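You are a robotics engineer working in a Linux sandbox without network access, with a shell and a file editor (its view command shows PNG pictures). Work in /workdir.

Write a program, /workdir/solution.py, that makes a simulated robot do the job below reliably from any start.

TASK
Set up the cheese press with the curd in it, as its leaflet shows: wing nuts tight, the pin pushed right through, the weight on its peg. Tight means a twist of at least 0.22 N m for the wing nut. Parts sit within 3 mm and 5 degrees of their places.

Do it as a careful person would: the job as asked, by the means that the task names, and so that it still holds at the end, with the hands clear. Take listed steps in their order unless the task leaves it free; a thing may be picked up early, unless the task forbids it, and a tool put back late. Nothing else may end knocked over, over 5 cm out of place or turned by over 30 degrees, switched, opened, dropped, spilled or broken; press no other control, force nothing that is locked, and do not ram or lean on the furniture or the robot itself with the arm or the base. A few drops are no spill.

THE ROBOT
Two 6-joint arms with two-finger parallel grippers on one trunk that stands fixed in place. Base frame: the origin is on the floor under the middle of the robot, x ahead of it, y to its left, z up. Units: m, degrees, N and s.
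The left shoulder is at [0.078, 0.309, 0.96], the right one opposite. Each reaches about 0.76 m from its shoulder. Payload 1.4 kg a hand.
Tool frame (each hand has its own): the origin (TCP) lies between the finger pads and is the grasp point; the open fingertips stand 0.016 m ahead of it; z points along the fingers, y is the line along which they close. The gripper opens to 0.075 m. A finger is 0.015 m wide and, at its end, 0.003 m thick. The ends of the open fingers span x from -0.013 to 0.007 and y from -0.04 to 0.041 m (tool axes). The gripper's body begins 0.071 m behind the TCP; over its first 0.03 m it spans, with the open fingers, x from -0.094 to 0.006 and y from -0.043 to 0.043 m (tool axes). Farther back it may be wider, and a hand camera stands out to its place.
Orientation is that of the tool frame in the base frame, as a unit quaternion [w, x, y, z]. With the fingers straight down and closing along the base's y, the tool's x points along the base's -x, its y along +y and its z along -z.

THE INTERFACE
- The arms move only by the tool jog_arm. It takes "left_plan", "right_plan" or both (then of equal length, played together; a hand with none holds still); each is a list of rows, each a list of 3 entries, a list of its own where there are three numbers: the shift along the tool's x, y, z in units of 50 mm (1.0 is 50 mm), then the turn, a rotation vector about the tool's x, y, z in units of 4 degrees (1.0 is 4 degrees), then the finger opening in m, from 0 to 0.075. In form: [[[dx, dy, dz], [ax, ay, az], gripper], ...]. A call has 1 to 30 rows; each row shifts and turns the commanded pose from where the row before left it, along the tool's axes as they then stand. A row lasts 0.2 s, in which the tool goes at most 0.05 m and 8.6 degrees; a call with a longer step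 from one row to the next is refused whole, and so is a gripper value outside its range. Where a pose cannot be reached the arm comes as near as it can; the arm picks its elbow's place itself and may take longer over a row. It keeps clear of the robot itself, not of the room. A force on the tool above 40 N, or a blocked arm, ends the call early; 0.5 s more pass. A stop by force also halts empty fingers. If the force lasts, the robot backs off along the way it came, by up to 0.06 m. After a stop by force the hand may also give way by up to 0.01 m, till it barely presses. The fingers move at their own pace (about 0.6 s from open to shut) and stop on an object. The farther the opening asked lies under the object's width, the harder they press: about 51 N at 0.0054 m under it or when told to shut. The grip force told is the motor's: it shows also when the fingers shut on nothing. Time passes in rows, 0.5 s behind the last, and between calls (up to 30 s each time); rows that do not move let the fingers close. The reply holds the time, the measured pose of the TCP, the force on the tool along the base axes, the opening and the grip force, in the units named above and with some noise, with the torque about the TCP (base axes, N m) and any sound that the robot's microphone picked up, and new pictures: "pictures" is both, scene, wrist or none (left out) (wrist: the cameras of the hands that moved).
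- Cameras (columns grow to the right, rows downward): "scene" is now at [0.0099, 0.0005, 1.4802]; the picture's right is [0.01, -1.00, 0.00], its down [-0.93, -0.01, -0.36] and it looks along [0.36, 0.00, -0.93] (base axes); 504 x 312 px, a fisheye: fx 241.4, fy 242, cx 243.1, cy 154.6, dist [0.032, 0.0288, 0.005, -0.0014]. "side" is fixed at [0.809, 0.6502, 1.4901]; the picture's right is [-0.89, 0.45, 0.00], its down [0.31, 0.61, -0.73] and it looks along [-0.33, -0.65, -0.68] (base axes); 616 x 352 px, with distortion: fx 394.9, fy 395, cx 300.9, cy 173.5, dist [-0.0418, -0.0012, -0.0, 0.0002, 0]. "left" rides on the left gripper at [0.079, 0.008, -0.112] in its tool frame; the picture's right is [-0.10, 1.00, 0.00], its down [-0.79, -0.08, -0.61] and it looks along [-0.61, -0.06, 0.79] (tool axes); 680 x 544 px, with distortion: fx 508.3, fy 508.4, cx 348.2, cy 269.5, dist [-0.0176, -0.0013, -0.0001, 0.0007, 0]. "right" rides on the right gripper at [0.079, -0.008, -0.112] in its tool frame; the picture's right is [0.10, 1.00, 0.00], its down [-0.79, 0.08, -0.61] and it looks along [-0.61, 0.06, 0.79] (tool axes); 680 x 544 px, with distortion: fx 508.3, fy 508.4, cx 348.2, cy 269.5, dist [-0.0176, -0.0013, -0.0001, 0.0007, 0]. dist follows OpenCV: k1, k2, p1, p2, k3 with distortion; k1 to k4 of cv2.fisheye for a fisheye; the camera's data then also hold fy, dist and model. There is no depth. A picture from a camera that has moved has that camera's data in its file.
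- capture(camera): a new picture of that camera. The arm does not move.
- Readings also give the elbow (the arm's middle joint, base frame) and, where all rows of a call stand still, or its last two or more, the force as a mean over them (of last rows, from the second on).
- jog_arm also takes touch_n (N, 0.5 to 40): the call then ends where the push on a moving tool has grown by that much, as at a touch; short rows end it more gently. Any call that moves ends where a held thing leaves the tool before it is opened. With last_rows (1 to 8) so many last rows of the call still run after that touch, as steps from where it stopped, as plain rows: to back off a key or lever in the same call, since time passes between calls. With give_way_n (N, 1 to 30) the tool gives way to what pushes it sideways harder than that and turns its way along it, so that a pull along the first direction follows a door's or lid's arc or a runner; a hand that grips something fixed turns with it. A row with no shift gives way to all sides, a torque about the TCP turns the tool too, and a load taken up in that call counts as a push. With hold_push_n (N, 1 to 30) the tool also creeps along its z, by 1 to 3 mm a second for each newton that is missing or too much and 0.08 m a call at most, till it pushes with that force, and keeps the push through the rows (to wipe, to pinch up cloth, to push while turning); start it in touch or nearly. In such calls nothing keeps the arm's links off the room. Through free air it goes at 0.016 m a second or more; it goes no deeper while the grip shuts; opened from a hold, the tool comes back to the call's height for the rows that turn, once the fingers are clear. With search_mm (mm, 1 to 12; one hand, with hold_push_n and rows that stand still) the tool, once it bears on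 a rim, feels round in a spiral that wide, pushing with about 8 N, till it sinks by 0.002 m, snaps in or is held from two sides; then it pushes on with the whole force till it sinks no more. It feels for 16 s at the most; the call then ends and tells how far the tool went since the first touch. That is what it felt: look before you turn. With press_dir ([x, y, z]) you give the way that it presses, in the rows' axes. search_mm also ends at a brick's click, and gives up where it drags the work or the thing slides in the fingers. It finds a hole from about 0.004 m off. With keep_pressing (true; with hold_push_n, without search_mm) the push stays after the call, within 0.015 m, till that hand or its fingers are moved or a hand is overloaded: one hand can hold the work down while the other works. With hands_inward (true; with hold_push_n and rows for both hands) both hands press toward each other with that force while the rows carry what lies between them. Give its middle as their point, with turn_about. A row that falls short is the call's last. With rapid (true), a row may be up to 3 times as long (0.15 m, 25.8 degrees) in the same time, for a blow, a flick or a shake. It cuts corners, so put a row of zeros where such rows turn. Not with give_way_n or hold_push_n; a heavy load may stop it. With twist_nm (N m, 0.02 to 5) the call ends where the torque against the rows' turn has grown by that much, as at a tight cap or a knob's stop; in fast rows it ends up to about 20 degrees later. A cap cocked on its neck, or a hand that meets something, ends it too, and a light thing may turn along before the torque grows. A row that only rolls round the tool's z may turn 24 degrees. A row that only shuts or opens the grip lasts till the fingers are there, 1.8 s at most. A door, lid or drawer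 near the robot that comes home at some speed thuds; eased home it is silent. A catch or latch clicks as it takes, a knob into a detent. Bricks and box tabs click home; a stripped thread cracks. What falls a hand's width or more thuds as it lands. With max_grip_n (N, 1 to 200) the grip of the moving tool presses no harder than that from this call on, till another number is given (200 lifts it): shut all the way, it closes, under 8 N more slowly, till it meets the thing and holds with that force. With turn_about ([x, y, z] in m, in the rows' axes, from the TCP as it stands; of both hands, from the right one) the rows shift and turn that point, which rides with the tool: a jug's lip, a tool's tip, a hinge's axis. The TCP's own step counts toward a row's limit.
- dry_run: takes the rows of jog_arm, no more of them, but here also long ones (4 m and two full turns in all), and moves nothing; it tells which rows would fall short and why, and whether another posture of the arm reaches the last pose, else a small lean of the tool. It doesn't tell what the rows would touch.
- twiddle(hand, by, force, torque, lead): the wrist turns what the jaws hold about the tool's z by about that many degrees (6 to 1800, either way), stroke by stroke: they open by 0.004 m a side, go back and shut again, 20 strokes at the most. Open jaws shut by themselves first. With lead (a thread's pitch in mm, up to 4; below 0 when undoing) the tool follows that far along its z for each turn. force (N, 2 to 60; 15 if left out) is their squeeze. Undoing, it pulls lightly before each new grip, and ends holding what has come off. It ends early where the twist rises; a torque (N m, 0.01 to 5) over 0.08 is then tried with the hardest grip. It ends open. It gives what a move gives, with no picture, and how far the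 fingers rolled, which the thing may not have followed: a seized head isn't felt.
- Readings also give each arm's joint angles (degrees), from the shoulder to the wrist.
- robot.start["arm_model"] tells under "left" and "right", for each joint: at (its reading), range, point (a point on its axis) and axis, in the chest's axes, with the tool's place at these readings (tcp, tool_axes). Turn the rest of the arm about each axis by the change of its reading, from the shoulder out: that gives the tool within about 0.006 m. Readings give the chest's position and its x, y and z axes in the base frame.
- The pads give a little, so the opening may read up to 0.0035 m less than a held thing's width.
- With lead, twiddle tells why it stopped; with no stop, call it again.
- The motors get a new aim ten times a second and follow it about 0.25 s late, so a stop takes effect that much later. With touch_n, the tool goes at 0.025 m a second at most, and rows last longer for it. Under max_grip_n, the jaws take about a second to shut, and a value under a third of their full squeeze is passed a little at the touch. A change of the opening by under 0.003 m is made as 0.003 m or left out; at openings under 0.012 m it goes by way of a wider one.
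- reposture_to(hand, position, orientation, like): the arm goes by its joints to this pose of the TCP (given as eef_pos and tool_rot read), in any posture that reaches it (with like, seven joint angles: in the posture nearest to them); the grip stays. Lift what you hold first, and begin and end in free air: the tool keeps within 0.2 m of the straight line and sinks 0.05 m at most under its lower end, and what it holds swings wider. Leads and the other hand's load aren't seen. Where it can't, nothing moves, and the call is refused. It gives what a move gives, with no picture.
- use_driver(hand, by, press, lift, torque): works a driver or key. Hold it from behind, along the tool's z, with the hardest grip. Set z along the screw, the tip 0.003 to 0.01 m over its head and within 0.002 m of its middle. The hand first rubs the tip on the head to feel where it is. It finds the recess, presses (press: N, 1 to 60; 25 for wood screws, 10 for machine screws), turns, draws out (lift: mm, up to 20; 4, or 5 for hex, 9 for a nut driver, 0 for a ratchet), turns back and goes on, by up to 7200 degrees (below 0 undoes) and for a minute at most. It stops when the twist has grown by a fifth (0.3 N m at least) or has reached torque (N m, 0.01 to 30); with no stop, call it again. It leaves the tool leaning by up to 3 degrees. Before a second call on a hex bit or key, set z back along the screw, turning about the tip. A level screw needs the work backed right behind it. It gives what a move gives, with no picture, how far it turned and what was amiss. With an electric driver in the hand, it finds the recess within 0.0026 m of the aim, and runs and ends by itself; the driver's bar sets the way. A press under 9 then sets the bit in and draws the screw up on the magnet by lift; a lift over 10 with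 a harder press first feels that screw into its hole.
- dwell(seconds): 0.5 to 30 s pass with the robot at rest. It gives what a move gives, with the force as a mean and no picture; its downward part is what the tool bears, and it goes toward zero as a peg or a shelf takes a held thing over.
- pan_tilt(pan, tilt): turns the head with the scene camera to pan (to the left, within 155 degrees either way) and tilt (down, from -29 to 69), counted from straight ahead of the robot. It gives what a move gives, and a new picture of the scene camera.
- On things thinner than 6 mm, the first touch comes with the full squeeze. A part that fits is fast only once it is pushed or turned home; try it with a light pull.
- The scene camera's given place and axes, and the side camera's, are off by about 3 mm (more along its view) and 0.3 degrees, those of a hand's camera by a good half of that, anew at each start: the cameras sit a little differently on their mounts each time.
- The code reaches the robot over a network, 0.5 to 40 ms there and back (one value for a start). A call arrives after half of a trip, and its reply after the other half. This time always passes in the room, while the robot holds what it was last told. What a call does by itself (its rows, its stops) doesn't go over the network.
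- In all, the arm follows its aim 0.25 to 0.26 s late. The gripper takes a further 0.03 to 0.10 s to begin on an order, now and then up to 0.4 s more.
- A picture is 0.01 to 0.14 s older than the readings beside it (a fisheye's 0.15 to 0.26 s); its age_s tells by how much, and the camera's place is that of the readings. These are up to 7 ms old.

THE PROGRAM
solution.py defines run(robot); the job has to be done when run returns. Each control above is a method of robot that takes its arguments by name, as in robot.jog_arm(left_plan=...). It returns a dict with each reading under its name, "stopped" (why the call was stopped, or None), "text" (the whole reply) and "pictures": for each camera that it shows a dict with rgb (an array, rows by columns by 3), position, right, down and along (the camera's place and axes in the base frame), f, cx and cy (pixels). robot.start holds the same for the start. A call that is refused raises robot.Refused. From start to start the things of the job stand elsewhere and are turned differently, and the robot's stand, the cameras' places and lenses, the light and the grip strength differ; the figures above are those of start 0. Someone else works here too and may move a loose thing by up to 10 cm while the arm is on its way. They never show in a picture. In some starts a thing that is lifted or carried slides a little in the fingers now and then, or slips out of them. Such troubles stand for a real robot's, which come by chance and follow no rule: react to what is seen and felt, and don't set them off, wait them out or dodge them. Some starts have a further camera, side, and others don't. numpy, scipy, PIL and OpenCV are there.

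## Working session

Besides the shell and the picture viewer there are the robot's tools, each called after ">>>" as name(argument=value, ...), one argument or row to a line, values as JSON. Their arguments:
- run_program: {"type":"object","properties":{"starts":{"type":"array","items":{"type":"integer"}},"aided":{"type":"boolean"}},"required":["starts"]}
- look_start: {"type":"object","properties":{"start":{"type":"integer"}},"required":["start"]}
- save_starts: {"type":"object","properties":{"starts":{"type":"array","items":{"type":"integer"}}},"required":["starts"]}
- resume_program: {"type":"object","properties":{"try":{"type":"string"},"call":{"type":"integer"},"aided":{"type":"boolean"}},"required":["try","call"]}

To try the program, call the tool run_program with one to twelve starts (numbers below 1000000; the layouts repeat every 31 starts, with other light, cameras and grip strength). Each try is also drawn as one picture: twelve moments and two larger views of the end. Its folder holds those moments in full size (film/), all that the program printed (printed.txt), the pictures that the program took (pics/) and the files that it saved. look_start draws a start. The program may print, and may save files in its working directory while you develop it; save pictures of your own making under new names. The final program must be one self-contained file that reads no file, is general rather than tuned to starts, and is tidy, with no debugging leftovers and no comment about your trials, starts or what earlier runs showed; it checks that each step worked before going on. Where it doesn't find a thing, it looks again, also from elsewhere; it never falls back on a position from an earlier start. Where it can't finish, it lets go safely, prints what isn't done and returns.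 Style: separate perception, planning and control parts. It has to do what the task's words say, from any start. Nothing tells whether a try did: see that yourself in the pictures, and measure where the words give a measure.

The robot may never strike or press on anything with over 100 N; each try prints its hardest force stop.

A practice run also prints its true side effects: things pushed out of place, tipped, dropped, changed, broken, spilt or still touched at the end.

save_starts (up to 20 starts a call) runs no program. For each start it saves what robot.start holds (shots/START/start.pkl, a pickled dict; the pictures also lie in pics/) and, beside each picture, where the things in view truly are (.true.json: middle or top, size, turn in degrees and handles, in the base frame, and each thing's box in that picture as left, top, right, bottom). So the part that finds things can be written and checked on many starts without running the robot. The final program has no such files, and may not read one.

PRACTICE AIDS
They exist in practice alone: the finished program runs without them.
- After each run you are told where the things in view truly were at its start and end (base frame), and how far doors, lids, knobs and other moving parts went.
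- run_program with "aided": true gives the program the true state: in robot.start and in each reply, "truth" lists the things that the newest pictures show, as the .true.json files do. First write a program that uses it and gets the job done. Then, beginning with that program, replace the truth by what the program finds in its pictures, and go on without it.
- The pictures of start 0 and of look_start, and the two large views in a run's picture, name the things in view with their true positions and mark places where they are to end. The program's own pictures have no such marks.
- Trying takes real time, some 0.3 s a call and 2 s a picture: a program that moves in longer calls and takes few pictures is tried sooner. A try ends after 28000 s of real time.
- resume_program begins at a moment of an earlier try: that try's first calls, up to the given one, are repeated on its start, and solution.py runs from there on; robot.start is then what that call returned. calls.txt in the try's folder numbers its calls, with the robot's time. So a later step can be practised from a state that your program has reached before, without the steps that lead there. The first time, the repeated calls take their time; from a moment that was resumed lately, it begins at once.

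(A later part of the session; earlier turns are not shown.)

View /workdir/tmp/a.png

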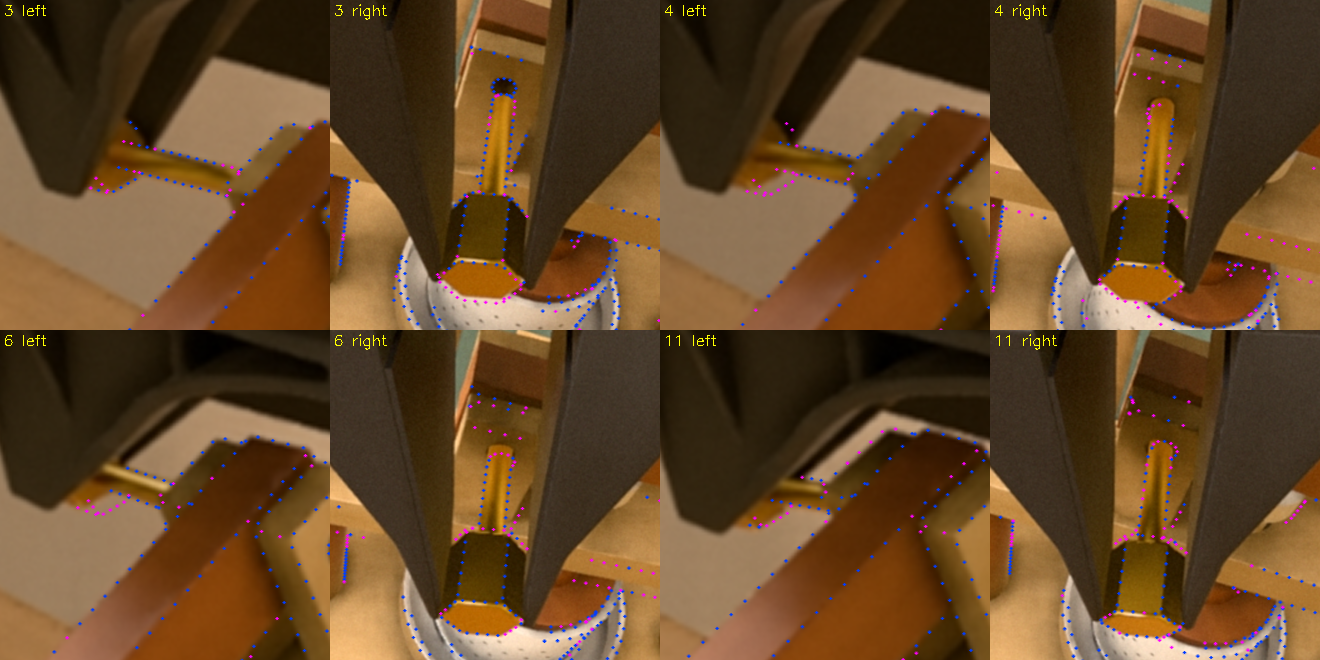

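```bash
cd /workdir && export OMP_NUM_THREADS=1 OPENBLAS_NUM_THREADS=1; cat dev/x_guard.py | head -30; grep -l "guard\|out of reach" runs/0*/printed.txt; grep -h "out of reach" runs/0*/printed.txt | cut -c1-330 | sort | uniq | head -8; cat > tmp/z.py <<'E'
from sv import *
for s in range(31):
    T=truth(s); o=f'{s}:'
    for k in ('base','lever','pin','weight'):
        x=[x for x in T if KIND[x['name']]==k]
        if x: o+=f" {k[0]}({x[0]['centre'][0]:.2f},{x[0]['centre'][1]:.2f})"+(f"{x[0]['yaw']:.0f}" if k!='weight' else '')
    print(o)
E
cd tmp; python z.py
```

```text
import re
def run(robot):
    job, label, extra = begin(robot); H = job.hands; rig = job.rig; raw = rig.robot._r
    rng = np.random.default_rng(0); log = []
    L, R = H.arms['left'], H.arms['right']
    H.park(L)
    def probe(arm, other, n):
        pts = np.vstack([other.chain.balls(other.joints())[0], carry(other.tool(), np.array([[0, 0, 0], [-0.04, 0, -0.08], [0.07, 0, -0.11]] * 3))])
        done = 0
        while done < n:
            tgt = pts[rng.integers(len(pts))]
            way = unit(rng.normal(size=3) * [1, 0.6, 0.6] + Y * arm.limb.side * 0.8)
            ax = tool_axes(*(rng.uniform([-150, -40, -45], [150, 60, 45]) * DEG))
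            ref = rng.uniform([-0.05, 0, -0.15], [0.07, 0, 0])
            poses = pose_of(ax, tgt - ax @ ref + way * np.linspace(0.27, 0.03, 25)[:, None])
            q = arm.reckoned.solve(poses)
            if arm.chain.spare(q).min() < 4 * DEG or poses[:, 2, 3].min() < 0.8: continue
            steps = inverse(np.concatenate([arm.command_pose[None], poses[:-1]])) @ poses
            rows = [[(s[:3, 3] / 0.05).tolist(), (rotation_vector(s) / (4 * DEG)).tolist(), 0.075 if arm is L else 0] for s in steps]
            r = raw.dry_run(**{arm.hand + '_plan': rows}); done += 1
            log.append((arm.hand, q, other.posture.read.copy(), r['text']))
            if done < 3: print(r['text'][:500])
    probe(L, R, 300)
    pickle.dump(log, open('guard.pkl', 'wb'))
runs/004_start4/printed.txt
runs/017_start2/printed.txt
runs/026_start2/printed.txt
runs/027_start2/printed.txt
    raise Trouble(f"the {arm.hand} arm stopped: {self.reading['stopped'] or 'out of reach'}")
761 TROUBLE the left arm stopped: out of reach t: 761.1
768   NOTE jog_arm right hand out of reach, approached as far as the arm can: row 1 (row 1: the arm would meet the other arm; short by 0.008 m and 2.0 degrees)
769 TROUBLE the right arm stopped: out of reach t: 768.9
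<run_path>.Trouble: the right arm stopped: out of reach
right hand out of reach, approached as far as the arm can: row 5 (row 5: joint 4 at its end (1 is at the shoulder); short by 0.02 m and 0.0 degrees)
0: b(0.46,-0.14)-83 l(0.63,-0.32)104 p(0.41,-0.51)172 w(0.37,-0.59)
1: b(0.58,-0.03)-113 l(0.61,-0.32)105 p(0.46,-0.30)89 w(0.44,-0.36)
2: b(0.47,0.03)2 l(0.60,-0.32)79 p(0.32,-0.29)-75 w(0.33,-0.42)
3: b(0.50,0.04)18 l(0.62,-0.21)-118 p(0.33,-0.23)-6 w(0.39,-0.37)
4: b(0.49,-0.01)-176 l(0.56,-0.22)73 p(0.30,-0.23)77 w(0.30,-0.45)
5: b(0.51,-0.03)-123 l(0.60,-0.41)90 p(0.39,-0.32)123 w(0.34,-0.43)
6: b(0.59,0.02)-15 l(0.68,-0.36)-52 p(0.39,-0.21)-3 w(0.46,-0.43)
7: b(0.55,-0.13)14 l(0.65,-0.45)72 p(0.39,-0.37)-102 w(0.39,-0.53)
8: b(0.51,-0.01)-157 l(0.64,-0.18)-8 p(0.38,-0.23)-118 w(0.35,-0.35)
9: b(0.58,-0.10)6 l(0.69,-0.35)-107 p(0.36,-0.37)-177 w(0.44,-0.51)
10: b(0.45,-0.14)-100 l(0.68,-0.38)79 p(0.35,-0.50)1 w(0.37,-0.59)
11: b(0.41,0.06)-98 l(0.63,-0.14)-103 p(0.44,-0.20)177 w(0.36,-0.32)
12: b(0.56,-0.01)-13 l(0.60,-0.25)81 p(0.32,-0.41)154 w(0.39,-0.43)
13: b(0.53,-0.02)5 l(0.55,-0.41)-129 p(0.36,-0.23)-62 w(0.33,-0.30)
14: b(0.47,0.05)-6 l(0.67,-0.28)-69 p(0.37,-0.30)61 w(0.44,-0.31)
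15: b(0.45,0.05)-156 l(0.57,-0.43)86 p(0.36,-0.30)-131 w(0.34,-0.43)
16: b(0.45,-0.04)109 l(0.66,-0.22)-127 p(0.34,-0.38)104 w(0.38,-0.48)
17: b(0.46,0.01)-9 l(0.59,-0.39)67 p(0.29,-0.32)2 w(0.34,-0.49)
18: b(0.54,-0.21)18 l(0.64,-0.60)100 p(0.41,-0.48)108 w(0.39,-0.63)
19: b(0.48,0.07)-151 l(0.67,-0.34)-118 p(0.43,-0.24)-175 w(0.40,-0.39)
20: b(0.47,-0.09)-83 l(0.71,-0.41)126 p(0.44,-0.41)-14 w(0.40,-0.53)
21: b(0.46,0.03)1 l(0.63,-0.26)-97 p(0.32,-0.21)-179 w(0.34,-0.41)
22: b(0.52,0.02)-5 l(0.63,-0.26)-93 p(0.33,-0.35)148 w(0.40,-0.46)
23: b(0.47,-0.19)83 l(0.48,-0.62)-2 p(0.27,-0.47)102 w(0.26,-0.57)
24: b(0.44,0.04)-4 l(0.59,-0.35)-120 p(0.32,-0.31)174 w(0.30,-0.43)
25: b(0.51,-0.04)-165 l(0.58,-0.36)77 p(0.32,-0.39)105 w(0.29,-0.53)
26: b(0.43,-0.17)-100 l(0.61,-0.36)84 p(0.40,-0.56)11 w(0.37,-0.64)
27: b(0.52,-0.15)-158 l(0.62,-0.50)-127 p(0.34,-0.38)136 w(0.31,-0.48)
28: b(0.53,-0.02)150 l(0.69,-0.30)89 p(0.37,-0.27)150 w(0.39,-0.36)
29: b(0.51,-0.08)-154 l(0.73,-0.28)84 p(0.39,-0.32)-124 w(0.46,-0.47)
30: b(0.43,-0.04)100 l(0.64,-0.37)-100 p(0.34,-0.33)-60 w(0.41,-0.40)
```

```bash
cd /workdir && export OMP_NUM_THREADS=1 OPENBLAS_NUM_THREADS=1; ls runs/*/guard.pkl; cat > tmp/z.py <<'E'
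import sys,re,glob; sys.path[:0]=['/workdir/dev']
from hlib import *
start=pickle.load(open('/workdir/shots/2/start.pkl','rb')); C={h:Chain(start,h) for h in HANDS}
log=pickle.load(open(sorted(glob.glob('/workdir/runs/*/guard.pkl'))[-1],'rb'))
from collections import defaultdict
D=defaultdict(list); ok=defaultdict(list); shown=0
for hand,q,o,text in log:
    m=re.findall(r'row (\d+): the arm would meet the other arm',text)
    K=C[hand].knots(q); O=C[other_than(hand)].knots(o); d=norm(K[:,:,None]-O)
    if m and shown<1: print(text[:400]); shown+=1
    if m:
        i=int(m[0])-1
        if i==0: continue
        a,b=np.unravel_index(d[i].argmin(),d[i].shape); D[tuple(sorted((max(a,5),max(b,5))))].append(d[i].min()/MM)
for k in sorted(D): print([int(x) for x in k],len(D[k]),np.percentile(D[k],[0,25,50,75,100]))
E
python tmp/z.py
```

```text
runs/028_start2/guard.pkl
left hand would fall short: row 20, 21, 22, 23, 24, 25 (row 20: the arm would meet the other arm; short by 0.008 m and 0.0 degrees; no clear posture reaches the last pose from here; it does with the tool turned by [-10.0, 11.0, -3.0] degrees about the base axes)
[5, 5] 4 [ 60.1  66.3  77.7  93.7 113.7]
[5, 6] 5 [ 96.3  99.7 109.6 117.5 118.7]
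[5, 7] 3 [113.4 116.7 120.  126.8 133.6]
[5, 8] 2 [ 77.8  85.2  92.6 100.  107.4]
[5, 9] 2 [108.9 112.  115.1 118.2 121.3]
[5, 10] 1 [70.6 70.6 70.6 70.6 70.6]
[5, 11] 8 [ 59.4  78.6  87.1 100.2 130. ]
[6, 6] 1 [29.8 29.8 29.8 29.8 29.8]
[6, 9] 4 [ 77.2  80.6  93.  105.  107.4]
[6, 11] 6 [ 61.4  80.1  90.  109.5 116.2]
[7, 10] 1 [136.2 136.2 136.2 136.2 136.2]
[7, 11] 6 [ 69.5  73.3  84.3  94.4 101. ]
[8, 8] 12 [ 55.   73.8  84.1  91.1 114.9]
[8, 9] 9 [ 23.1  69.7  71.1 104.6 143.9]
[8, 10] 4 [ 68.7  69.9  96.7 129.1 147.4]
[8, 11] 28 [ 24.1  38.   55.2  71.1 104.9]
[9, 9] 4 [ 76.1  83.9  94.4 104.9 113. ]
[9, 10] 2 [ 87.3  94.2 101.  107.9 114.8]
[9, 11] 33 [  7.   48.7  68.7  80.2 107.3]
[10, 11] 22 [ 32.3  52.   88.  108.6 137.9]
[11, 11] 3 [42.3 44.6 46.9 50.7 54.6]
```

```bash
cd /workdir && export OMP_NUM_THREADS=1 OPENBLAS_NUM_THREADS=1; cat > tmp/z.py <<'E'
import sys,re,glob; sys.path[:0]=['/workdir/dev']
from hlib import *
start=pickle.load(open('/workdir/shots/2/start.pkl','rb')); C={h:Chain(start,h) for h in HANDS}
log=pickle.load(open(sorted(glob.glob('/workdir/runs/*/guard.pkl'))[-1],'rb'))
from collections import defaultdict
D=defaultdict(list); P=hand_probes(0.075)
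def parts(c,q,gap):
    T=c.tool(q); out=[(n,s,T) for n,s in zip(('palm','motor','bracket','cam'),PALM.solids)]+[('finger',s,p) for s,p in hand_bodies(T,gap)[1:]]
    ce,r=c.balls(q); return out,ce,r
for hand,q,o,text in log:
    m=re.findall(r'row (\d+): the arm would meet the other arm',text)
    if not m or m[0]=='1': continue
    i=int(m[0])-1; A,ca,ra=parts(C[hand],q[i],0.075); B,cb,rb=parts(C[other_than(hand)],o,0.03)
    pts=carry(C[hand].tool(q[i]),np.vstack([P,PALM.points])); own=np.array([s.distance(carry(inverse(T),pts)) for n,s,T in A]).argmin(0)
    res=[]
    for n,s,T in B:
        d=s.distance(carry(inverse(T),pts)); res.append((d.min(),A[own[d.argmin()]][0],n)); res.append(((s.distance(carry(inverse(T),ca))-ra).min(),'arm',n))
    for n,s,T in A: res.append(((s.distance(carry(inverse(T),cb))-rb).min(),'arm',n))
    res.append(((norm(ca[:,None]-cb)-ra[:,None]-rb).min(),'arm','arm'))
    d,a,b=min(res); D[tuple(sorted((a,b)))].append(d/MM)
for k in sorted(D): print(k,len(D[k]),np.percentile(D[k],[0,25,50,75,100]))
E
python tmp/z.py
```

```text
('arm', 'arm') 14 [-60.2 -20.3  -9.6   8.9  45. ]
('arm', 'cam') 27 [-28.3 -10.3  -2.4  14.4  43.5]
('arm', 'finger') 21 [-20.4  -3.4   5.9  15.5  46.3]
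('arm', 'motor') 3 [-10.8  -9.   -7.3  -6.6  -6. ]
('arm', 'palm') 9 [-28.9 -13.7 -10.5   2.1  12.8]
('bracket', 'cam') 1 [-5.8 -5.8 -5.8 -5.8 -5.8]
('bracket', 'finger') 1 [-4.5 -4.5 -4.5 -4.5 -4.5]
('bracket', 'palm') 1 [-13.9 -13.9 -13.9 -13.9 -13.9]
('cam', 'cam') 3 [-6.4 -5.  -3.6 22.3 48.2]
('cam', 'finger') 19 [-16.3  -9.4  -5.8  -3.1  20. ]
('cam', 'motor') 9 [-26.6 -11.7  -6.7  -3.1  13.1]
('cam', 'palm') 25 [-14.7 -13.3  -3.7   7.5  41.1]
('finger', 'finger') 4 [-7.7 -3.5  6.2 16.1 21.2]
('finger', 'palm') 18 [-13.5  -8.1  -2.4  13.   31.3]
('motor', 'palm') 1 [-1.5 -1.5 -1.5 -1.5 -1.5]
('palm', 'palm') 4 [-13.8  -5.   -0.2   2.    2.9]
```

```bash
cd /workdir && export OMP_NUM_THREADS=1 OPENBLAS_NUM_THREADS=1; cat > dev/x_cache.py <<'E'
def run(robot):
    job, label, extra = begin(robot)
    dump((job, 'survey', {}), f'/workdir/tmp/j/survey_start{robot.n}/ck.pkl')
    job.bring_base(); job.hands.park(); job.rig.reading = {k: v for k, v in job.rig.reading.items() if k != 'pictures'}
    dump((job, 'base', {}), f'/workdir/tmp/j/base_start{robot.n}/ck.pkl')
    b = job.scene.all('base')[0].pose(); print(b[:2, 3] / MM, rotation_vector(b)[2] / DEG // 1, 'near', job.scene.table.near // MM, end=' ')
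E
sed -i 's/    def __init__(s,n):/    def __init__(s,n):\n        s.n=n/' dev/fake.py
A="0 1 2 3 4 5 6 7 8 9 11 12"; B="14 15 16 18 19 20 21 26 27 28 29 30"; for s in $A $B; do mkdir -p tmp/j/survey_start$s tmp/j/base_start$s; done
./build.sh dev/harness.py dev/x_cache.py; (python dev/dry.py $A > tmp/o1 2>&1 & python dev/dry.py $B > tmp/o2 2>&1; wait); cat tmp/o1 tmp/o2 | cut -c1-150
```

```text
[ 426.06 -142.56] -67.0 near 306.0 --- 0: t 35 cpu 2 done 0
  NO VIEWPOINT
[414.3 -48.2] -70.0 near 326.0 --- 1: t 60 cpu 12 done 0
[369.9  71.8] 10.0 near 253.0 --- 2: t 35 cpu 2 done 0
[398.1  81.6] 31.0 near 294.0 --- 3: t 31 cpu 3 done 0
  NO VIEWPOINT
  NO VIEWPOINT
  NO VIEWPOINT
Traceback (most recent call last):
  File "/workdir/dev/dry.py", line 39, in dry
    try: G['run'](robot)
         ~~~~~~~~^^^^^^^
  File "solution.py", line 2589, in run
    job.bring_base(); job.hands.park(); job.rig.reading = {k: v for k, v in job.rig.reading.items() if k != 'pictures'}
    ~~~~~~~~~~~~~~^^
  File "solution.py", line 2442, in bring_base
    self.hands.park()
    ~~~~~~~~~~~~~~~^^
  File "solution.py", line 2164, in park
    self.move(arm, self.PARK)
    ~~~~~~~~~^^^^^^^^^^^^^^^^
  File "solution.py", line 2153, in move
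    raise Trouble(f"the {arm.hand} arm finds no free way")
sol.Trouble: the left arm finds no free way

--- 4: t 47 cpu 28 done 0
[413.6 -47.6] -90.0 near 298.0 --- 5: t 40 cpu 2 done 0
[425.7 134.1] -35.0 near 326.0 --- 6: t 64 cpu 14 done 0
[ 414.6 -190.5] 9.0 near 294.0 --- 7: t 39 cpu 2 done 0
[405.2  38.2] -116.0 near 298.0 --- 8: t 34 cpu 2 done 0
[ 430.9 -109.7] -29.0 near 326.0 --- 9: t 60 cpu 7 done 0
[395.7  77.2] -103.0 near 302.0 --- 11: t 32 cpu 3 done 0
[ 405.5 -143.5] 11.0 near 294.0 --- 12: t 62 cpu 7 done 0
[412.4   94.74] 0.0 near 298.0 --- 14: t 34 cpu 5 done 0
[371.1  61.2] -134.0 near 249.0 --- 15: t 30 cpu 2 done 0
[387.5 -37.1] 118.0 near 298.0 --- 16: t 40 cpu 3 done 0
[ 420.3 -219.9] 25.0 near 298.0 --- 18: t 36 cpu 4 done 0
[402.4  48.4] -140.0 near 298.0 --- 19: t 31 cpu 9 done 0
[429.3 -80.6] -68.0 near 342.0 --- 20: t 31 cpu 2 done 0
[377.1  79.2] 12.0 near 249.0 --- 21: t 36 cpu 3 done 0
[ 408.2 -190.8] -91.0 near 249.0 --- 26: t 30 cpu 3 done 0
[ 356.7 -195.7] -162.0 near 246.0 --- 27: t 33 cpu 3 done 0
[394.5  -8.1] 112.0 near 298.0 --- 28: t 33 cpu 2 done 0
[406.7 -59.6] -90.0 near 334.0 --- 29: t 103 cpu 10 done 0
[390.1 -24.2] 106.0 near 302.0 --- 30: t 38 cpu 3 done 0
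```

```bash
cd /workdir && export OMP_NUM_THREADS=1 OPENBLAS_NUM_THREADS=1; python - <<'E'
import sys; sys.path.insert(0,'dev')
from ed import *
cut('15','    def knots(self','    def spare(','''    def knots(self, joints):
        """The same with balls that cover the hand and its camera."""
        centres, radii = self.balls(joints)
        on_hand = carry(self.tool(joints), HAND_BALLS[:, :3])
        return np.concatenate([centres, on_hand], axis=-2), np.r_[radii, HAND_BALLS[:, 3]]

    def apart(self, joints, other, other_joints):
        """The gap to another arm, by posture of this arm and of that one."""
        (own, radii), (others, other_radii) = self.knots(joints), other.knots(other_joints)
        gaps = cdist(own.reshape(-1, 3), others.reshape(-1, 3)).reshape(own.shape[:2] + others.shape[:2])
        return np.min(gaps - radii[:, None, None] - other_radii, axis=(1, 3))

''')
sub('00','from scipy.spatial.transform','from scipy.spatial.distance import cdist\nfrom scipy.spatial.transform')
sub('10','''

def hand_bodies''','''HAND_BALLS = MM * np.array([(0, 0, 0, 22), (-20, 0, -35, 42), *grid((-72, -18), both(20), [-72], [36]),
                            (-44, 0, -115, 38), (-44, 0, -160, 38), (30, 0, -110, 22), (79, 0, -110, 36)])


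def hand_bodies''')
sub('50','''        other = postures[other_than(hand)]
        joints = np.array([other.joints(), *later])
        self.other_knots = other.limb.chain.knots(joints).reshape(-1, 3)
''','''        other = postures[other_than(hand)]
        self.other = other.limb.chain, np.array([other.joints(), *later])
''')
sub('50','''        apart = norm(self.chain.knots(joints)[..., None, :] - self.other_knots).min(axis=(-1, -2)) - 0.135
''','''        apart = self.chain.apart(joints, *self.other).min(axis=1) - 0.03
''')
E
./build.sh dev/harness.py dev/x_cache.py
cat > tmp/pair.py <<'E'
import sys; sys.path[:0]=['/workdir/dev']
from hlib import *
import hlib
def assembled(s,upto=11):
    job,_,_=undump(f'/workdir/tmp/j/base_start{s}/ck.pkl'); sc=job.scene; job.seats=seats()
    for seat in job.seats[:upto]:
        t=next((t for t in sc.all(seat.kind) if t.parent is None),None)
        if t is None: t=Thing(seat.kind,np.eye(4),FREE); sc.things.append(t)
        t.assume(seat.pose,FREE,sc.all(seat.host)[0]); seat.thing=t
    return job
ALL=[0,1,2,3,5,6,7,8,9,11,12,14,15,16,18,19,20,21,26,27,28,29,30]
if __name__=='__main__':
  LP=[Pinch((x,0,13),Y,14,8) for x in (50,80,105)]+[Pinch((LEVER_PEG,0,31),rotation(Z*a*DEG)@X,8,6) for a in (0,30,60,120,150)]+[Pinch((x,0,11),Z,22,6) for x in (60,80)]
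  for s in ALL:
    job=assembled(s); sc=job.scene; post=job.rig.postures(); seat=job.seats[11]; br=sc.all('bridge')[0]; lv=sc.all('lever')[0]; out=[]
    for A in HANDS:
        B=other_than(A); goal=goal_of(seat,br.pose()); pinch=PINCHES['pin'][0]
        sp=Space(sc,A,post,sc.all('pin'),sc.press()); c=goal.table(sp,pinch.holds[:24],pinch.width); r,k=np.nonzero(c<14)
        if not len(r): continue
        tools=goal.poses[k]@pinch.holds[r]; qa=[sp.chain.solve(shift(goal.stroke*f)@tools) for f in (0,0.7)]; ca=c[r,k]
        sb=Space(sc,B,post,sc.all('pin'),sc.press())
        for grp in (LP[:3],LP[3:8],LP[8:]):
            tk=np.vstack([p.takes for p in grp]); cb=pick_costs(sb,lv.pose()[None],tk,grp[0].opening)[:,0]; i=np.flatnonzero(cb<14)
            if not len(i): out.append('-'); continue
            qb=sb.chain.solve(lv.pose()@tk[i]); gap=np.minimum(*[sp.chain.apart(q,sb.chain,qb) for q in qa])
            tot=ca[:,None]+cb[i]+np.interp(gap,[0,.02,.04,.07],[50,10,3,0]); a,b=np.unravel_index(tot.argmin(),tot.shape)
            out.append(f'{A[0]} {ca[a]:.0f}({ca.min():.0f})+{cb[i][b]:.0f} g{gap[a,b]/MM:.0f} h{r[a]*15}')
    print(s,int(rotation_vector(br.pose())[2]/DEG),' | '.join(out))
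E
python tmp/pair.py
```

```text
0 -66 l 3(3)+1 g77 h30 | l 3(3)+3 g84 h30 | - | - | r 3(2)+9 g30 h60 | r 2(2)+5 g-51 h45
1 -69 l 3(3)+3 g76 h30 | l 3(3)+3 g134 h30 | - | r 4(2)+4 g25 h60 | r 4(2)+6 g52 h75 | r 2(2)+5 g-55 h45
2 10 l 8(2)+2 g29 h180 | l 5(2)+2 g40 h180 | l 3(2)+8 g40 h210 | r 3(2)+1 g48 h45 | r 2(2)+2 g75 h45 | r 2(2)+9 g117 h45
3 31 l 2(2)+1 g-54 h195 | l 2(2)+3 g-74 h195 | l 3(2)+10 g20 h210 | r 4(3)+1 g53 h30 | r 3(3)+3 g72 h30 | r 3(3)+9 g131 h30
5 -89 l 2(2)+1 g72 h45 | l 2(2)+3 g90 h45 | - | r 6(2)+3 g25 h75 | r 7(2)+2 g29 h90 | r 5(2)+9 g4 h30
6 -34 - | l 2(2)+8 g110 h180 | l 2(2)+5 g69 h180 | r 3(2)+0 g48 h45 | r 2(2)+3 g71 h45 | r 3(2)+8 g20 h60
7 9 - | r 3(2)+4 g69 h180 | r 2(2)+4 g87 h180
8 -115 l 2(2)+0 g72 h45 | l 2(2)+2 g90 h45 | l 2(2)+10 g62 h45 | r 8(3)+2 g49 h105 | r 12(3)+3 g32 h105 | r 3(3)+11 g61 h180
9 -28 l 4(3)+1 g53 h180 | l 4(3)+3 g65 h180 | l 3(3)+9 g67 h180 | - | r 2(2)+4 g68 h45 | r 2(2)+5 g55 h45
11 -102 l 2(2)+0 g96 h45 | l 2(2)+2 g90 h45 | - | r 6(3)+1 g42 h120 | r 9(3)+5 g77 h105 | r 5(3)+7 g30 h180
12 11 - | r 3(2)+3 g69 h180 | r 2(2)+5 g86 h180
14 0 l 2(2)+3 g-71 h180 | l 3(2)+10 g78 h210 | l 5(2)+6 g63 h195 | r 2(2)+0 g48 h45 | r 2(2)+2 g75 h45 | r 2(2)+7 g83 h45
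15 -133 l 2(2)+0 g68 h45 | l 2(2)+2 g87 h45 | l 2(2)+10 g87 h45 | r 3(3)+1 g-61 h180 | r 5(3)+10 g15 h165 | -
16 118 l 3(3)+2 g-48 h180 | l 3(3)+10 g52 h180 | - | r 3(3)+0 g69 h210 | r 3(3)+2 g112 h210 | -
18 25 - | r 3(2)+5 g75 h180 | r 2(2)+4 g86 h180
19 -139 l 2(2)+0 g68 h45 | l 2(2)+3 g89 h45 | - | r 3(3)+3 g-63 h180 | r 6(3)+11 g15 h165 | r 3(3)+12 g71 h180
20 -67 l 3(3)+2 g77 h30 | l 3(3)+3 g134 h30 | l 3(3)+13 g152 h30 | r 2(2)+1 g-32 h45 | r 4(2)+6 g49 h75 | r 2(2)+4 g-52 h45
21 12 l 8(2)+2 g29 h180 | l 8(2)+2 g42 h180 | l 3(2)+8 g40 h210 | r 2(2)+1 g48 h45 | r 2(2)+2 g75 h45 | r 2(2)+9 g117 h45
26 -90 l 2(2)+1 g70 h45 | l 2(2)+2 g112 h45 | - | - | r 9(2)+4 g21 h75 | r 2(2)+4 g-56 h45
27 -161 l 2(2)+0 g72 h45 | - | - | - | r 3(2)+8 g68 h180 | r 2(2)+6 g69 h180
28 112 l 3(3)+2 g-34 h180 | l 3(3)+9 g52 h180 | l 3(3)+7 g73 h180 | r 3(3)+0 g69 h210 | r 3(3)+2 g87 h210 | -
29 -89 l 2(2)+1 g72 h45 | l 2(2)+3 g90 h45 | - | r 7(2)+2 g6 h75 | r 9(2)+2 g32 h75 | r 2(2)+5 g-48 h45
30 106 l 3(3)+1 g-34 h180 | l 3(3)+9 g52 h180 | l 3(3)+7 g73 h180 | r 3(3)+0 g69 h210 | r 3(3)+2 g92 h195 | -
```

```bash
cd /workdir && export OMP_NUM_THREADS=1 OPENBLAS_NUM_THREADS=1; python - <<'E'
import sys; sys.path.insert(0,'dev')
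from ed import *
sub('80','''        self.park(self.arms[other_than(arm.hand)])
        arm.opening = take.pinch.opening
''','''        if not self.scene.held(other_than(arm.hand)):
            self.park(self.arms[other_than(arm.hand)])
        arm.opening = take.pinch.opening
''')
E
cat > dev/x_pin.py <<'E'
def run(robot):
    job, label, extra = begin(robot); H = job.hands; rig = job.rig; sc = job.scene
    d, arm = extra['d'], H.arms[extra['hand']]; helper = H.arms[other_than(arm.hand)]
    lever, base, bridge = (sc.all(k)[0] for k in ('lever', 'base', 'bridge'))
    def state():
        L = inverse(bridge.pose()) @ lever.pose(rig.postures())
        say('   lever hole', carry(L, np.array([-103, 0, 11]) * MM) / MM - [-35, 0, 50.4], rotation_vector(L) / DEG, 'base', base.pose()[:2, 3] / MM, rotation_vector(base.pose())[2:] / DEG,
            'tip', carry(inverse(bridge.pose()) @ d.thing.pose(rig.postures()), np.array([0, 0, -37]) * MM) / MM - [-35, -15.5, 50.4])
    try:
        if label == 'pin1':
            rig.sway(arm, arm.tool(), d.tool(0.029)); H.measure(d); state()
            pinch = Pinch((80, 0, 13), Y, 14, 10); PINCHES['lever'].append(pinch)
            sp = H.space(helper, close=sc.press(), later=arm.chain.solve(np.array([d.tool(0)])))
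            c = pick_costs(sp, lever.pose()[None], pinch.takes, pinch.opening)[:, 0]; i = np.argmin(c); say('take', i, c[i])
            take = Take(c[i], helper.hand, pinch, pinch.takes[i], pinch.holds[i])
            H.reach_for(helper, lever, take); H.measure(d); state()
            checkpoint('round', d=d, hand=arm.hand)
        rig.grip(helper, 0, 25)
        lever.assume(inverse(helper.tool()) @ lever.pose(), spread_of(1, 1), helper.hand)
        def measure():
            views = [rig.look(h) for h in HANDS]; things = sc.press() + [lever, d.thing]
            sc.follow(views, [base, lever, d.thing], things, (8, 4)); sc.follow(views, things, things, (3, 3)); say(_S['last']); state()
            return d.errors(rig.postures())[0]
        measure()
        def level(): return bridge.pose() @ job.seats[10].pose @ inverse(lever.local())
        def pressed(): return turn(bridge.pose()[:3, 1] * -1.5 * DEG, level()[:3, 3]) @ level()
        rig.sway(helper, helper.tool(), pressed()); measure()
        checkpoint('level', d=d, hand=arm.hand)
        for k in range(3):
            tip = carry(d.thing.pose(rig.postures()), d.seat.foci[0])
            rig.send(arm, arm.scrub_rows(arm.reaching(d.tool(0.028)), np.zeros(6), tip, -d.way(), 2.5, np.r_[np.linspace(0.9, 1.3, 12), 0]) + arm.still(1))
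            if measure() < 0.024: break
            hole = carry(lever.pose(rig.postures()), np.array([-103, 0, 11]) * MM)
            rig.send(helper, helper.scrub_rows(helper.reaching(pressed()), np.zeros(6), helper.tool()[:3, 3], d.way(), 0, np.r_[np.linspace(1, 3 + k, 18), 0]) + helper.still(1))
            if measure() < 0.024: break
        for k in range(3):
            lift = d.errors(rig.postures())[0]
            rig.sway(arm, d.tool(lift), d.tool(max(lift - 0.012, -0.003)), 0.004)
            if measure() > lift - 0.002: break
        checkpoint('pin2', d=d, hand=arm.hand)
    except Trouble as e:
        say('TROUBLE', e, job.rig.reading.get('text', '')[:150])
E
./build.sh dev/harness.py dev/x_pin.py && python dev/dry.py -v /workdir/runs/035_start2/ck_*pin1.pkl | grep -v lift | head -12 | cut -c1-160
```

```text
2164     sway force [ 1.  -5.4 -0.6]
2164    lever hole [-0.2 -0.2  1.1] [ 0.1  2.9 -0.8] base [371.1  80.8] [6.6] tip [ 3.6  7.4 -0.1]
2164 take 0 inf
2164 TROUBLE the left arm does not reach t: 2161.4
left_eef_pos: [0.4269, 0.1596, 1.0896]
left_tool_rot: [0.379, 0.802, 0.443, -0.13]
left_wrist_force: [-2.8, -0.3, -2.7]
left_mean force: [-3
--- 2: t 2164 cpu 0 done 11
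```

```bash
cd /workdir && export OMP_NUM_THREADS=1 OPENBLAS_NUM_THREADS=1; cat > tmp/z.py <<'E'
import sys; sys.path[:0]=['/workdir/dev']
from hlib import *
job,l,e=undump(glob.glob('/workdir/runs/035_start2/ck_*pin1.pkl')[0]); sc=job.scene; H=job.hands; d=e['d']; arm=H.arms['right']; helper=H.arms['left']; lever=sc.all('lever')[0]
LP=[Pinch((x,0,13),Y,14,8) for x in (50,80,105)]+[Pinch((LEVER_PEG,0,31),rotation(Z*a*DEG)@X,8,6) for a in (0,30,60,120,150)]+[Pinch((x,0,11),Z,22,6) for x in (60,80)]
later=arm.chain.solve(np.array([d.tool(0)]))
sp=H.space(helper,close=sc.press(),later=later); o=sp.other; sp.other=(o[0],np.array([H.PARK]))
for p in LP:
    c=pick_costs(sp,lever.pose()[None],p.takes,p.opening)[:,0]; i=np.flatnonzero(c<20)
    if len(i): print(p.point/MM,[(int(k),round(c[k]),int(g/MM)) for k,g in zip(i,helper.chain.apart(helper.chain.solve(lever.pose()@p.takes[i]),*o).min(1))])
E
python tmp/z.py
```

```text
[50.  0. 13.] [(27, 1, -51), (28, 0, -39), (29, 1, -20)]
[80.  0. 13.] [(27, 1, -22), (28, 0, -11), (29, 1, 8)]
[105.   0.  13.] [(27, 1, -12), (28, 0, 4), (29, 4, 18)]
[97.  0. 31.] [(2, 10, 96), (3, 6, 87), (4, 5, 73), (5, 6, 56)]
[97.  0. 31.] [(24, 10, 49)]
[97.  0. 31.] [(24, 10, -12), (25, 4, 1), (26, 3, 17), (27, 2, 14), (28, 3, 18)]
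[97.  0. 31.] [(3, 5, -71), (4, 3, -51), (5, 5, -24), (25, 7, -67), (26, 5, -54), (27, 3, -30), (28, 5, -7)]
```

```bash
cd /workdir && export OMP_NUM_THREADS=1 OPENBLAS_NUM_THREADS=1; sed -i "s/pinch = Pinch((80, 0, 13), Y, 14, 10); PINCHES\['lever'\].append(pinch)/pinch = PINCHES['lever'][6]/" dev/x_pin.py
./build.sh dev/harness.py dev/x_pin.py && python dev/dry.py -v /workdir/runs/035_start2/ck_*pin1.pkl | grep -v lift | tail -5 | cut -c1-160
```

```text
2194     sway force [ 1.  -5.4 -0.6]
2194 
2194    lever hole [ 2.  -0.4 -5.4] [-0.1 -1.8 -0. ] base [371.1  80.8] [6.6] tip [ 8.1 37.6  3.8]
2194 == CK pin2
--- 2: t 2194 cpu 0 done 11
```

>>> resume_program(
  try="035_start2",
  call=1203,
)

```text
start 2: the program ran to its end; ended at 2223 s after 43 calls; force stops 0; side effects: press lever is still touched; press pin is still touched; picture: runs/036_start2/film.png
truly, at the start (base frame, m): cheese press base middle [0.475, 0.031, 0.817], turned 2.0 degrees; whey dish middle [0.524, 0.464, 0.758], turned 95.0 degrees; cheese mould middle [0.442, 0.224, 0.776], turned -3.0 degrees; cheese curd middle [0.389, 0.327, 0.77], turned -45.0 degrees; round follower middle [0.28, 0.191, 0.763], turned -31.0 degrees; press pillar middle [0.369, 0.4, 0.796], turned -106.0 degrees; press pillar middle [0.279, 0.333, 0.796], turned -66.0 degrees; press bridge middle [0.536, -0.339, 0.78], turned 92.0 degrees; press plunger middle [0.597, 0.189, 0.769], turned 9.0 degrees; press lever middle [0.605, -0.324, 0.769], turned 79.0 degrees; pivot pin middle [0.316, -0.29, 0.754], turned -75.0 degrees; iron weight middle [0.326, -0.423, 0.764], turned 152.0 degrees; wing nut middle [0.457, -0.232, 0.759], turned 20.0 degrees; wing nut middle [0.445,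 -0.376, 0.759], turned -7.0 degrees; curd board middle [0.431, 0.321, 0.753], turned -87.0 degrees; lever board middle [0.472, -0.322, 0.745], turned -88.0 degrees
truly, at the end (base frame, m): cheese press base middle [0.37, 0.077, 0.818], turned 6.0 degrees; whey dish middle [0.336, 0.074, 0.777], turned 42.0 degrees; cheese mould middle [0.335, 0.075, 0.798], turned -45.0 degrees; round follower middle [0.336, 0.076, 0.827], turned -41.0 degrees; press pillar middle [0.423, 0.083, 0.815], turned -144.0 degrees; press pillar middle [0.248, 0.062, 0.813], turned -132.0 degrees; press bridge middle [0.334, 0.074, 0.89], turned 6.0 degrees; press plunger middle [0.334, 0.074, 0.869], turned 31.0 degrees; press lever middle [0.403, 0.081, 0.92], turned 5.0 degrees; pivot pin middle [0.303, 0.036, 0.91], turned 7.0 degrees; iron weight middle [0.326, -0.423, 0.764], turned 152.0 degrees; wing nut middle [0.247, 0.065, 0.884], turned 136.0 degrees; wing nut middle [0.422, 0.085, 0.885], turned -108.0 degrees; curd board middle [0.431, 0.321, 0.753], turned -87.0 degrees; separator leaflet middle [0.824, 0.285, 0.873], turned -90.0 degrees; lever board middle [0.472, -0.322, 0.745], turned -88.0 degrees
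resume /workdir/runs/035_start2/ck_2161.4_pin1.pkl 2161.4 off 0.1 mm
2165     sway force [1.7 4.7 1.6]
2165   v1 pin fit 0.33/0.60 lift 29.9/37 aside 3.9 tilt 2.3 inhand [ 4.8  0.3 -3.5][-0.5 -2.5  0.2]
2165    lever hole [1.1 0.5 1.7] [ 0.7  2.7 -0.6] base [371.7  81.2] [7.1] tip [ 0.2  7.1 -3.9]
2165 take 4 5.25406074423471
2172   v2 lever fit 0.79 moved [-1.5  1.5  5.5]
2174     stroke 28 miss [-1.1  2.2 -2.8]
2174   v3 lever fit 0.74 moved [ 0.4  0.1 -0.5]
2177     stroke 28 miss [-0.1 -0.1  0.8]
2177   v4 lever fit 0.76 moved [ 0.1 -0.8 -2.1]
2179     stroke 0 miss [ 0.4  0.1 -0.5]
2179   v5 lever fit 0.77 moved [ 0.3  0.9 -1.3]
2179   reach True miss [ 0.5 -0.4 -1.2]
2179   v6 pin fit 0.00/0.64 lift 28.4/37 aside 2.3 tilt 2.0 inhand [2.5 0.6 0. ][ 0.6 -6.7  0.1]
2179    lever hole [-0.1 -0.5  7.3] [ 1.4  4.6 -0.6] base [371.5  80.7] [6.9] tip [ 0.1  8.6 -2.3]
2182 == CK round call 1217 cpu 3
2184   grip left gap 6.4 force 43.4
2184 v7 pin fit 0.00/0.65
2184    lever hole [ 0.2 -0.5  6.6] [ 1.2  4.6 -0.3] base [371.7  80.1] [6.7] tip [ 0.6  9.8 -4.7]
2188     sway force [-2.  -0.2 -1.1]
2188 v8 pin fit 0.00/0.61
2188    lever hole [-1.6 -0.7  0.5] [-0.3 -0.6 -0.3] base [372.   79.6] [6.6] tip [ 0.2  9.3 -3.4]
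2190 == CK level call 1224 cpu 5
2193 v9 pin fit 0.00/0.65
2193    lever hole [-1.4 -0.9  0.5] [-0.4 -0.6 -0.3] base [371.6  79.7] [6.5] tip [ 0.4 10.  -4.4]
2198 v10 pin fit 0.00/0.64
2198    lever hole [ 0.7 -0.7  0.4] [-0.8 -0.8 -0.7] base [371.5  79.7] [6.6] tip [ 0.4 10.1 -4.9]
2202 v11 pin fit 0.00/0.64
2202    lever hole [ 0.8 -0.6  0.4] [-0.9 -0.8 -0.8] base [371.4  79.6] [6.7] tip [ 0.2 10.1 -5. ]
2208 v12 pin fit 0.00/0.67
2208    lever hole [ 1.9 -0.5 -0.1] [-1.3 -0.2 -1. ] base [371.3  79.3] [6.6] tip [ 0.6 10.2 -5.3]
2212 v13 pin fit 0.00/0.65
2212    lever hole [ 1.7 -0.4 -0.1] [-1.3 -0.2 -1. ] base [371.3  79.6] [6.6] tip [ 0.4 10.  -4.8]
2217 v14 pin fit 0.00/0.67
2217    lever hole [ 2.3 -0.5 -0.8] [-1.4 -1.2 -0.9] base [371.7  79.4] [6.6] tip [ 0.4 10.2 -5. ]
2221     sway force [-1.2 -8.8 -3.5]
2221 v15 pin fit 0.00/0.65
2221    lever hole [ 1.9 -0.7  0.1] [-1.1 -0.8 -0.8] base [371.8  79.9] [6.5] tip [ 0.4  9.9 -4.3]
2223 == CK pin2 call 1246 cpu 9
```

```bash
cd /workdir && export OMP_NUM_THREADS=1 OPENBLAS_NUM_THREADS=1; cat > tmp/z.py <<'E'
import sys; sys.path[:0]=['/workdir/dev']
from hv import *
ims=[]
for n,k,half,dots in ((6,0,None,1),(6,0,.035,0),(6,1,.035,0),(10,0,None,1),(10,0,.035,0),(10,1,.035,1)):
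    sc,views,free,seen,_=get('036',n); v=views[k]
    ims.append(viz.overlay(v,seen,sc.things,None if not half else carry(sc.all('bridge')[0].pose(),np.array([-35,-15,50])*MM),half,440,label=str(n),dots=dots))
viz.sheet(ims,3)
E
python tmp/z.py
```

```text
(no output)
```

View /workdir/tmp/a.png

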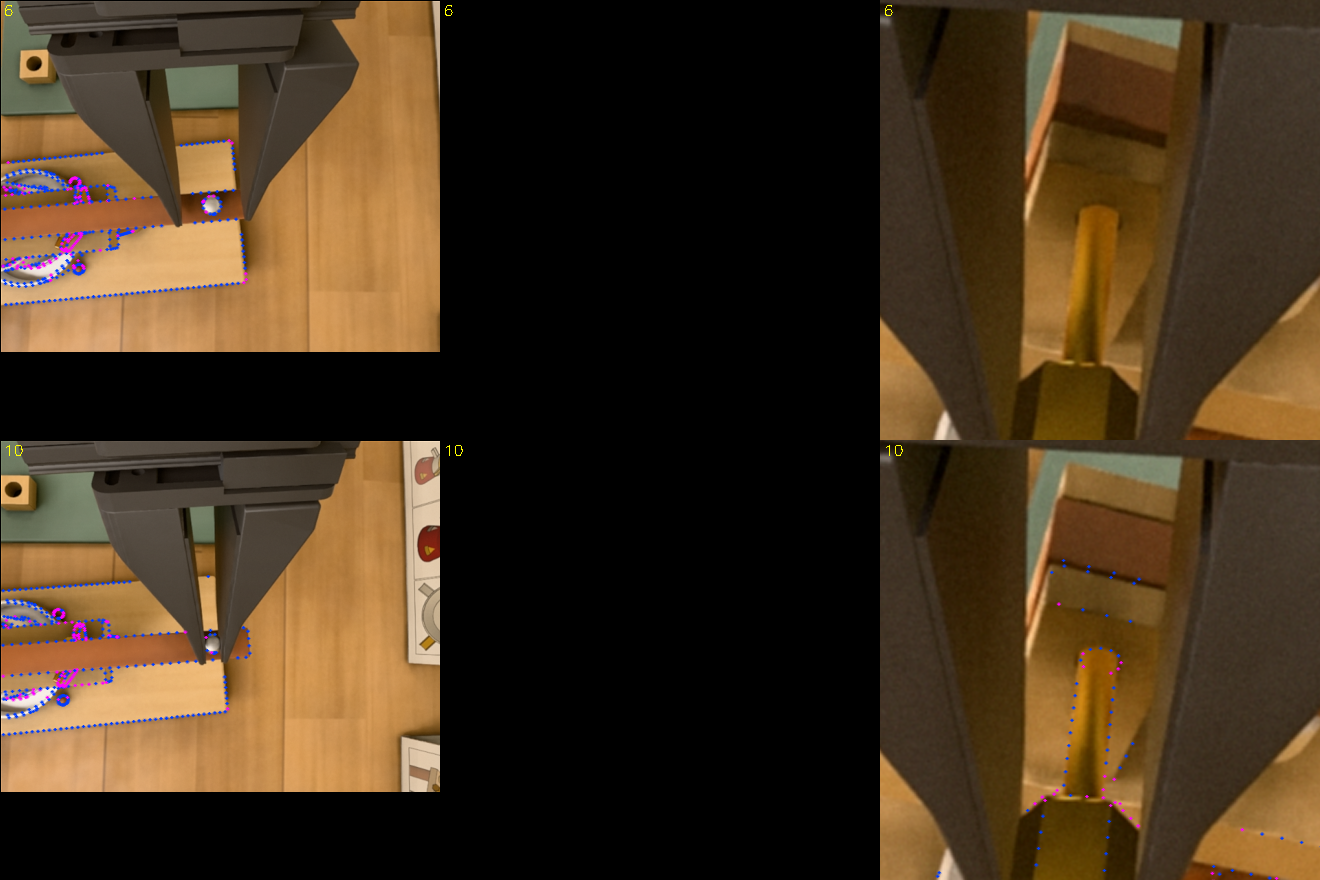

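```bash
cd /workdir && export OMP_NUM_THREADS=1 OPENBLAS_NUM_THREADS=1; cat tmp/dimb.py; python - <<'E'
import json,glob
for s in (2,4,9):
  for x in json.load(open(f'/workdir/shots/{s}/pics/000_scene.true.json'))['things']:
    if s==2 or 'pin' in x['name']: print({k:v for k,v in x.items() if k in('name','size','tilt')}, end=' ')
E
S=330 N=4 AT="0,0,-10" python dev/hv.py 034 50:35 53:35 55:35
```

```text
import sys; sys.path.insert(0,'/workdir/dev')
from hlib import *
import hv
def make(w=65,l=150,deck=28,soft=3,foot=0,sx=38.8,sy=38.8,sd=8,sz=4,rd=8,ax=-36,span=88):
    S=grid(both(sx),both(sy))+(ax,0)
    return Shape([box(both(l),both(w),(foot,deck),'pale',soft=soft)]+[Tube(rd,deck,155,at=(x,0,0),soft=1) for x in (ax-span,ax+span)]
      +[Ball(sd,(x,y,deck+sz)) for x,y in S]+[Tube(sd,deck,deck+sz,at=(x,y,0),soft=0) for x,y in S][:0],step=5)
data=[]
for r in ('024','025','026','027','028','029'):
    for p in sorted(glob.glob(hv.rundir(r)+'/v*.pkl'))[::3]:
        sc,views,free,seen,_=undump(p)
        if len(views)==2 and seen and len(data)<40: data.append((r+p[-8:-4],sc,views,free,seen))
print(len(data))
P=dict(w=65,l=150,deck=28,soft=3,foot=0,sx=38.8,sy=38.8,sd=8,sz=4,rd=8,ax=-36,span=88)
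def total(sh):
    a=b=0
    for _,sc,V,free,seen in data:
        t=sc.all('base')[0]; t.shape=sh
        for m in matches_of(V,[t],sc.things,3): a+=m.weights@np.max(m.clear*np.exp(-0.5*(m.offsets/0.9)**2),axis=1); b+=m.weights.sum()
    return a/b
for st in (1,.5,.25):
    sh=make(**P)
    for _,sc,V,free,seen in data:
        t=sc.all('base')[0]; t.assume(t.pose(),spread_of([5,5,2],[.4,.4,5])); t.shape=sh
        adjust(V,[t],[t.error]+[v.postures[v.camera.parent].error for v in V],sc.things,(5,3))
    best=total(sh)
    for k in P:
        for sg in(1,-1):
            while True:
                Q=dict(P); Q[k]=round(Q[k]+sg*st,2); v=total(make(**Q))
                if v<=best or Q[k]<0 and k=='soft': break
                P,best=Q,v
    print('%.3f'%best,P,flush=True)
{'name': 'cheese press base', 'size': [0.3, 0.13, 0.155], 'tilt': 0} {'name': 'whey dish', 'size': [0.1, 0.1, 0.018], 'tilt': 10} {'name': 'cheese mould', 'size': [0.067, 0.067, 0.052], 'tilt': 0} {'name': 'cheese curd', 'size': [0.054, 0.054, 0.04], 'tilt': 0} {'name': 'round follower', 'size': [0.058, 0.058, 0.026], 'tilt': 0} {'name': 'press pillar', 'size': [0.026, 0.026, 0.092], 'tilt': 0} {'name': 'press pillar', 'size': [0.026, 0.026, 0.092], 'tilt': 0} {'name': 'press bridge', 'size': [0.208, 0.038, 0.061], 'tilt': 0} {'name': 'press plunger', 'size': [0.022, 0.022, 0.058], 'tilt': 0} {'name': 'press lever', 'size': [0.23, 0.014, 0.038], 'tilt': 0} {'name': 'pivot pin', 'size': [0.018, 0.055, 0.016], 'tilt': 14} {'name': 'iron weight', 'size': [0.044, 0.044, 0.028], 'tilt': 0} {'name': 'wing nut', 'size': [0.037, 0.017, 0.018], 'tilt': 0} {'name': 'wing nut', 'size': [0.037, 0.017, 0.018], 'tilt': 0} {'name': 'curd board', 'size': [0.26, 0.32, 0.026], 'tilt': 0} {'name': 'lever board', 'size':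 [0.26, 0.32, 0.01], 'tilt': 0} {'name': 'pivot pin', 'size': [0.018, 0.055, 0.016], 'tilt': 0} {'name': 'pivot pin', 'size': [0.018, 0.055, 0.016], 'tilt': 120} 
```

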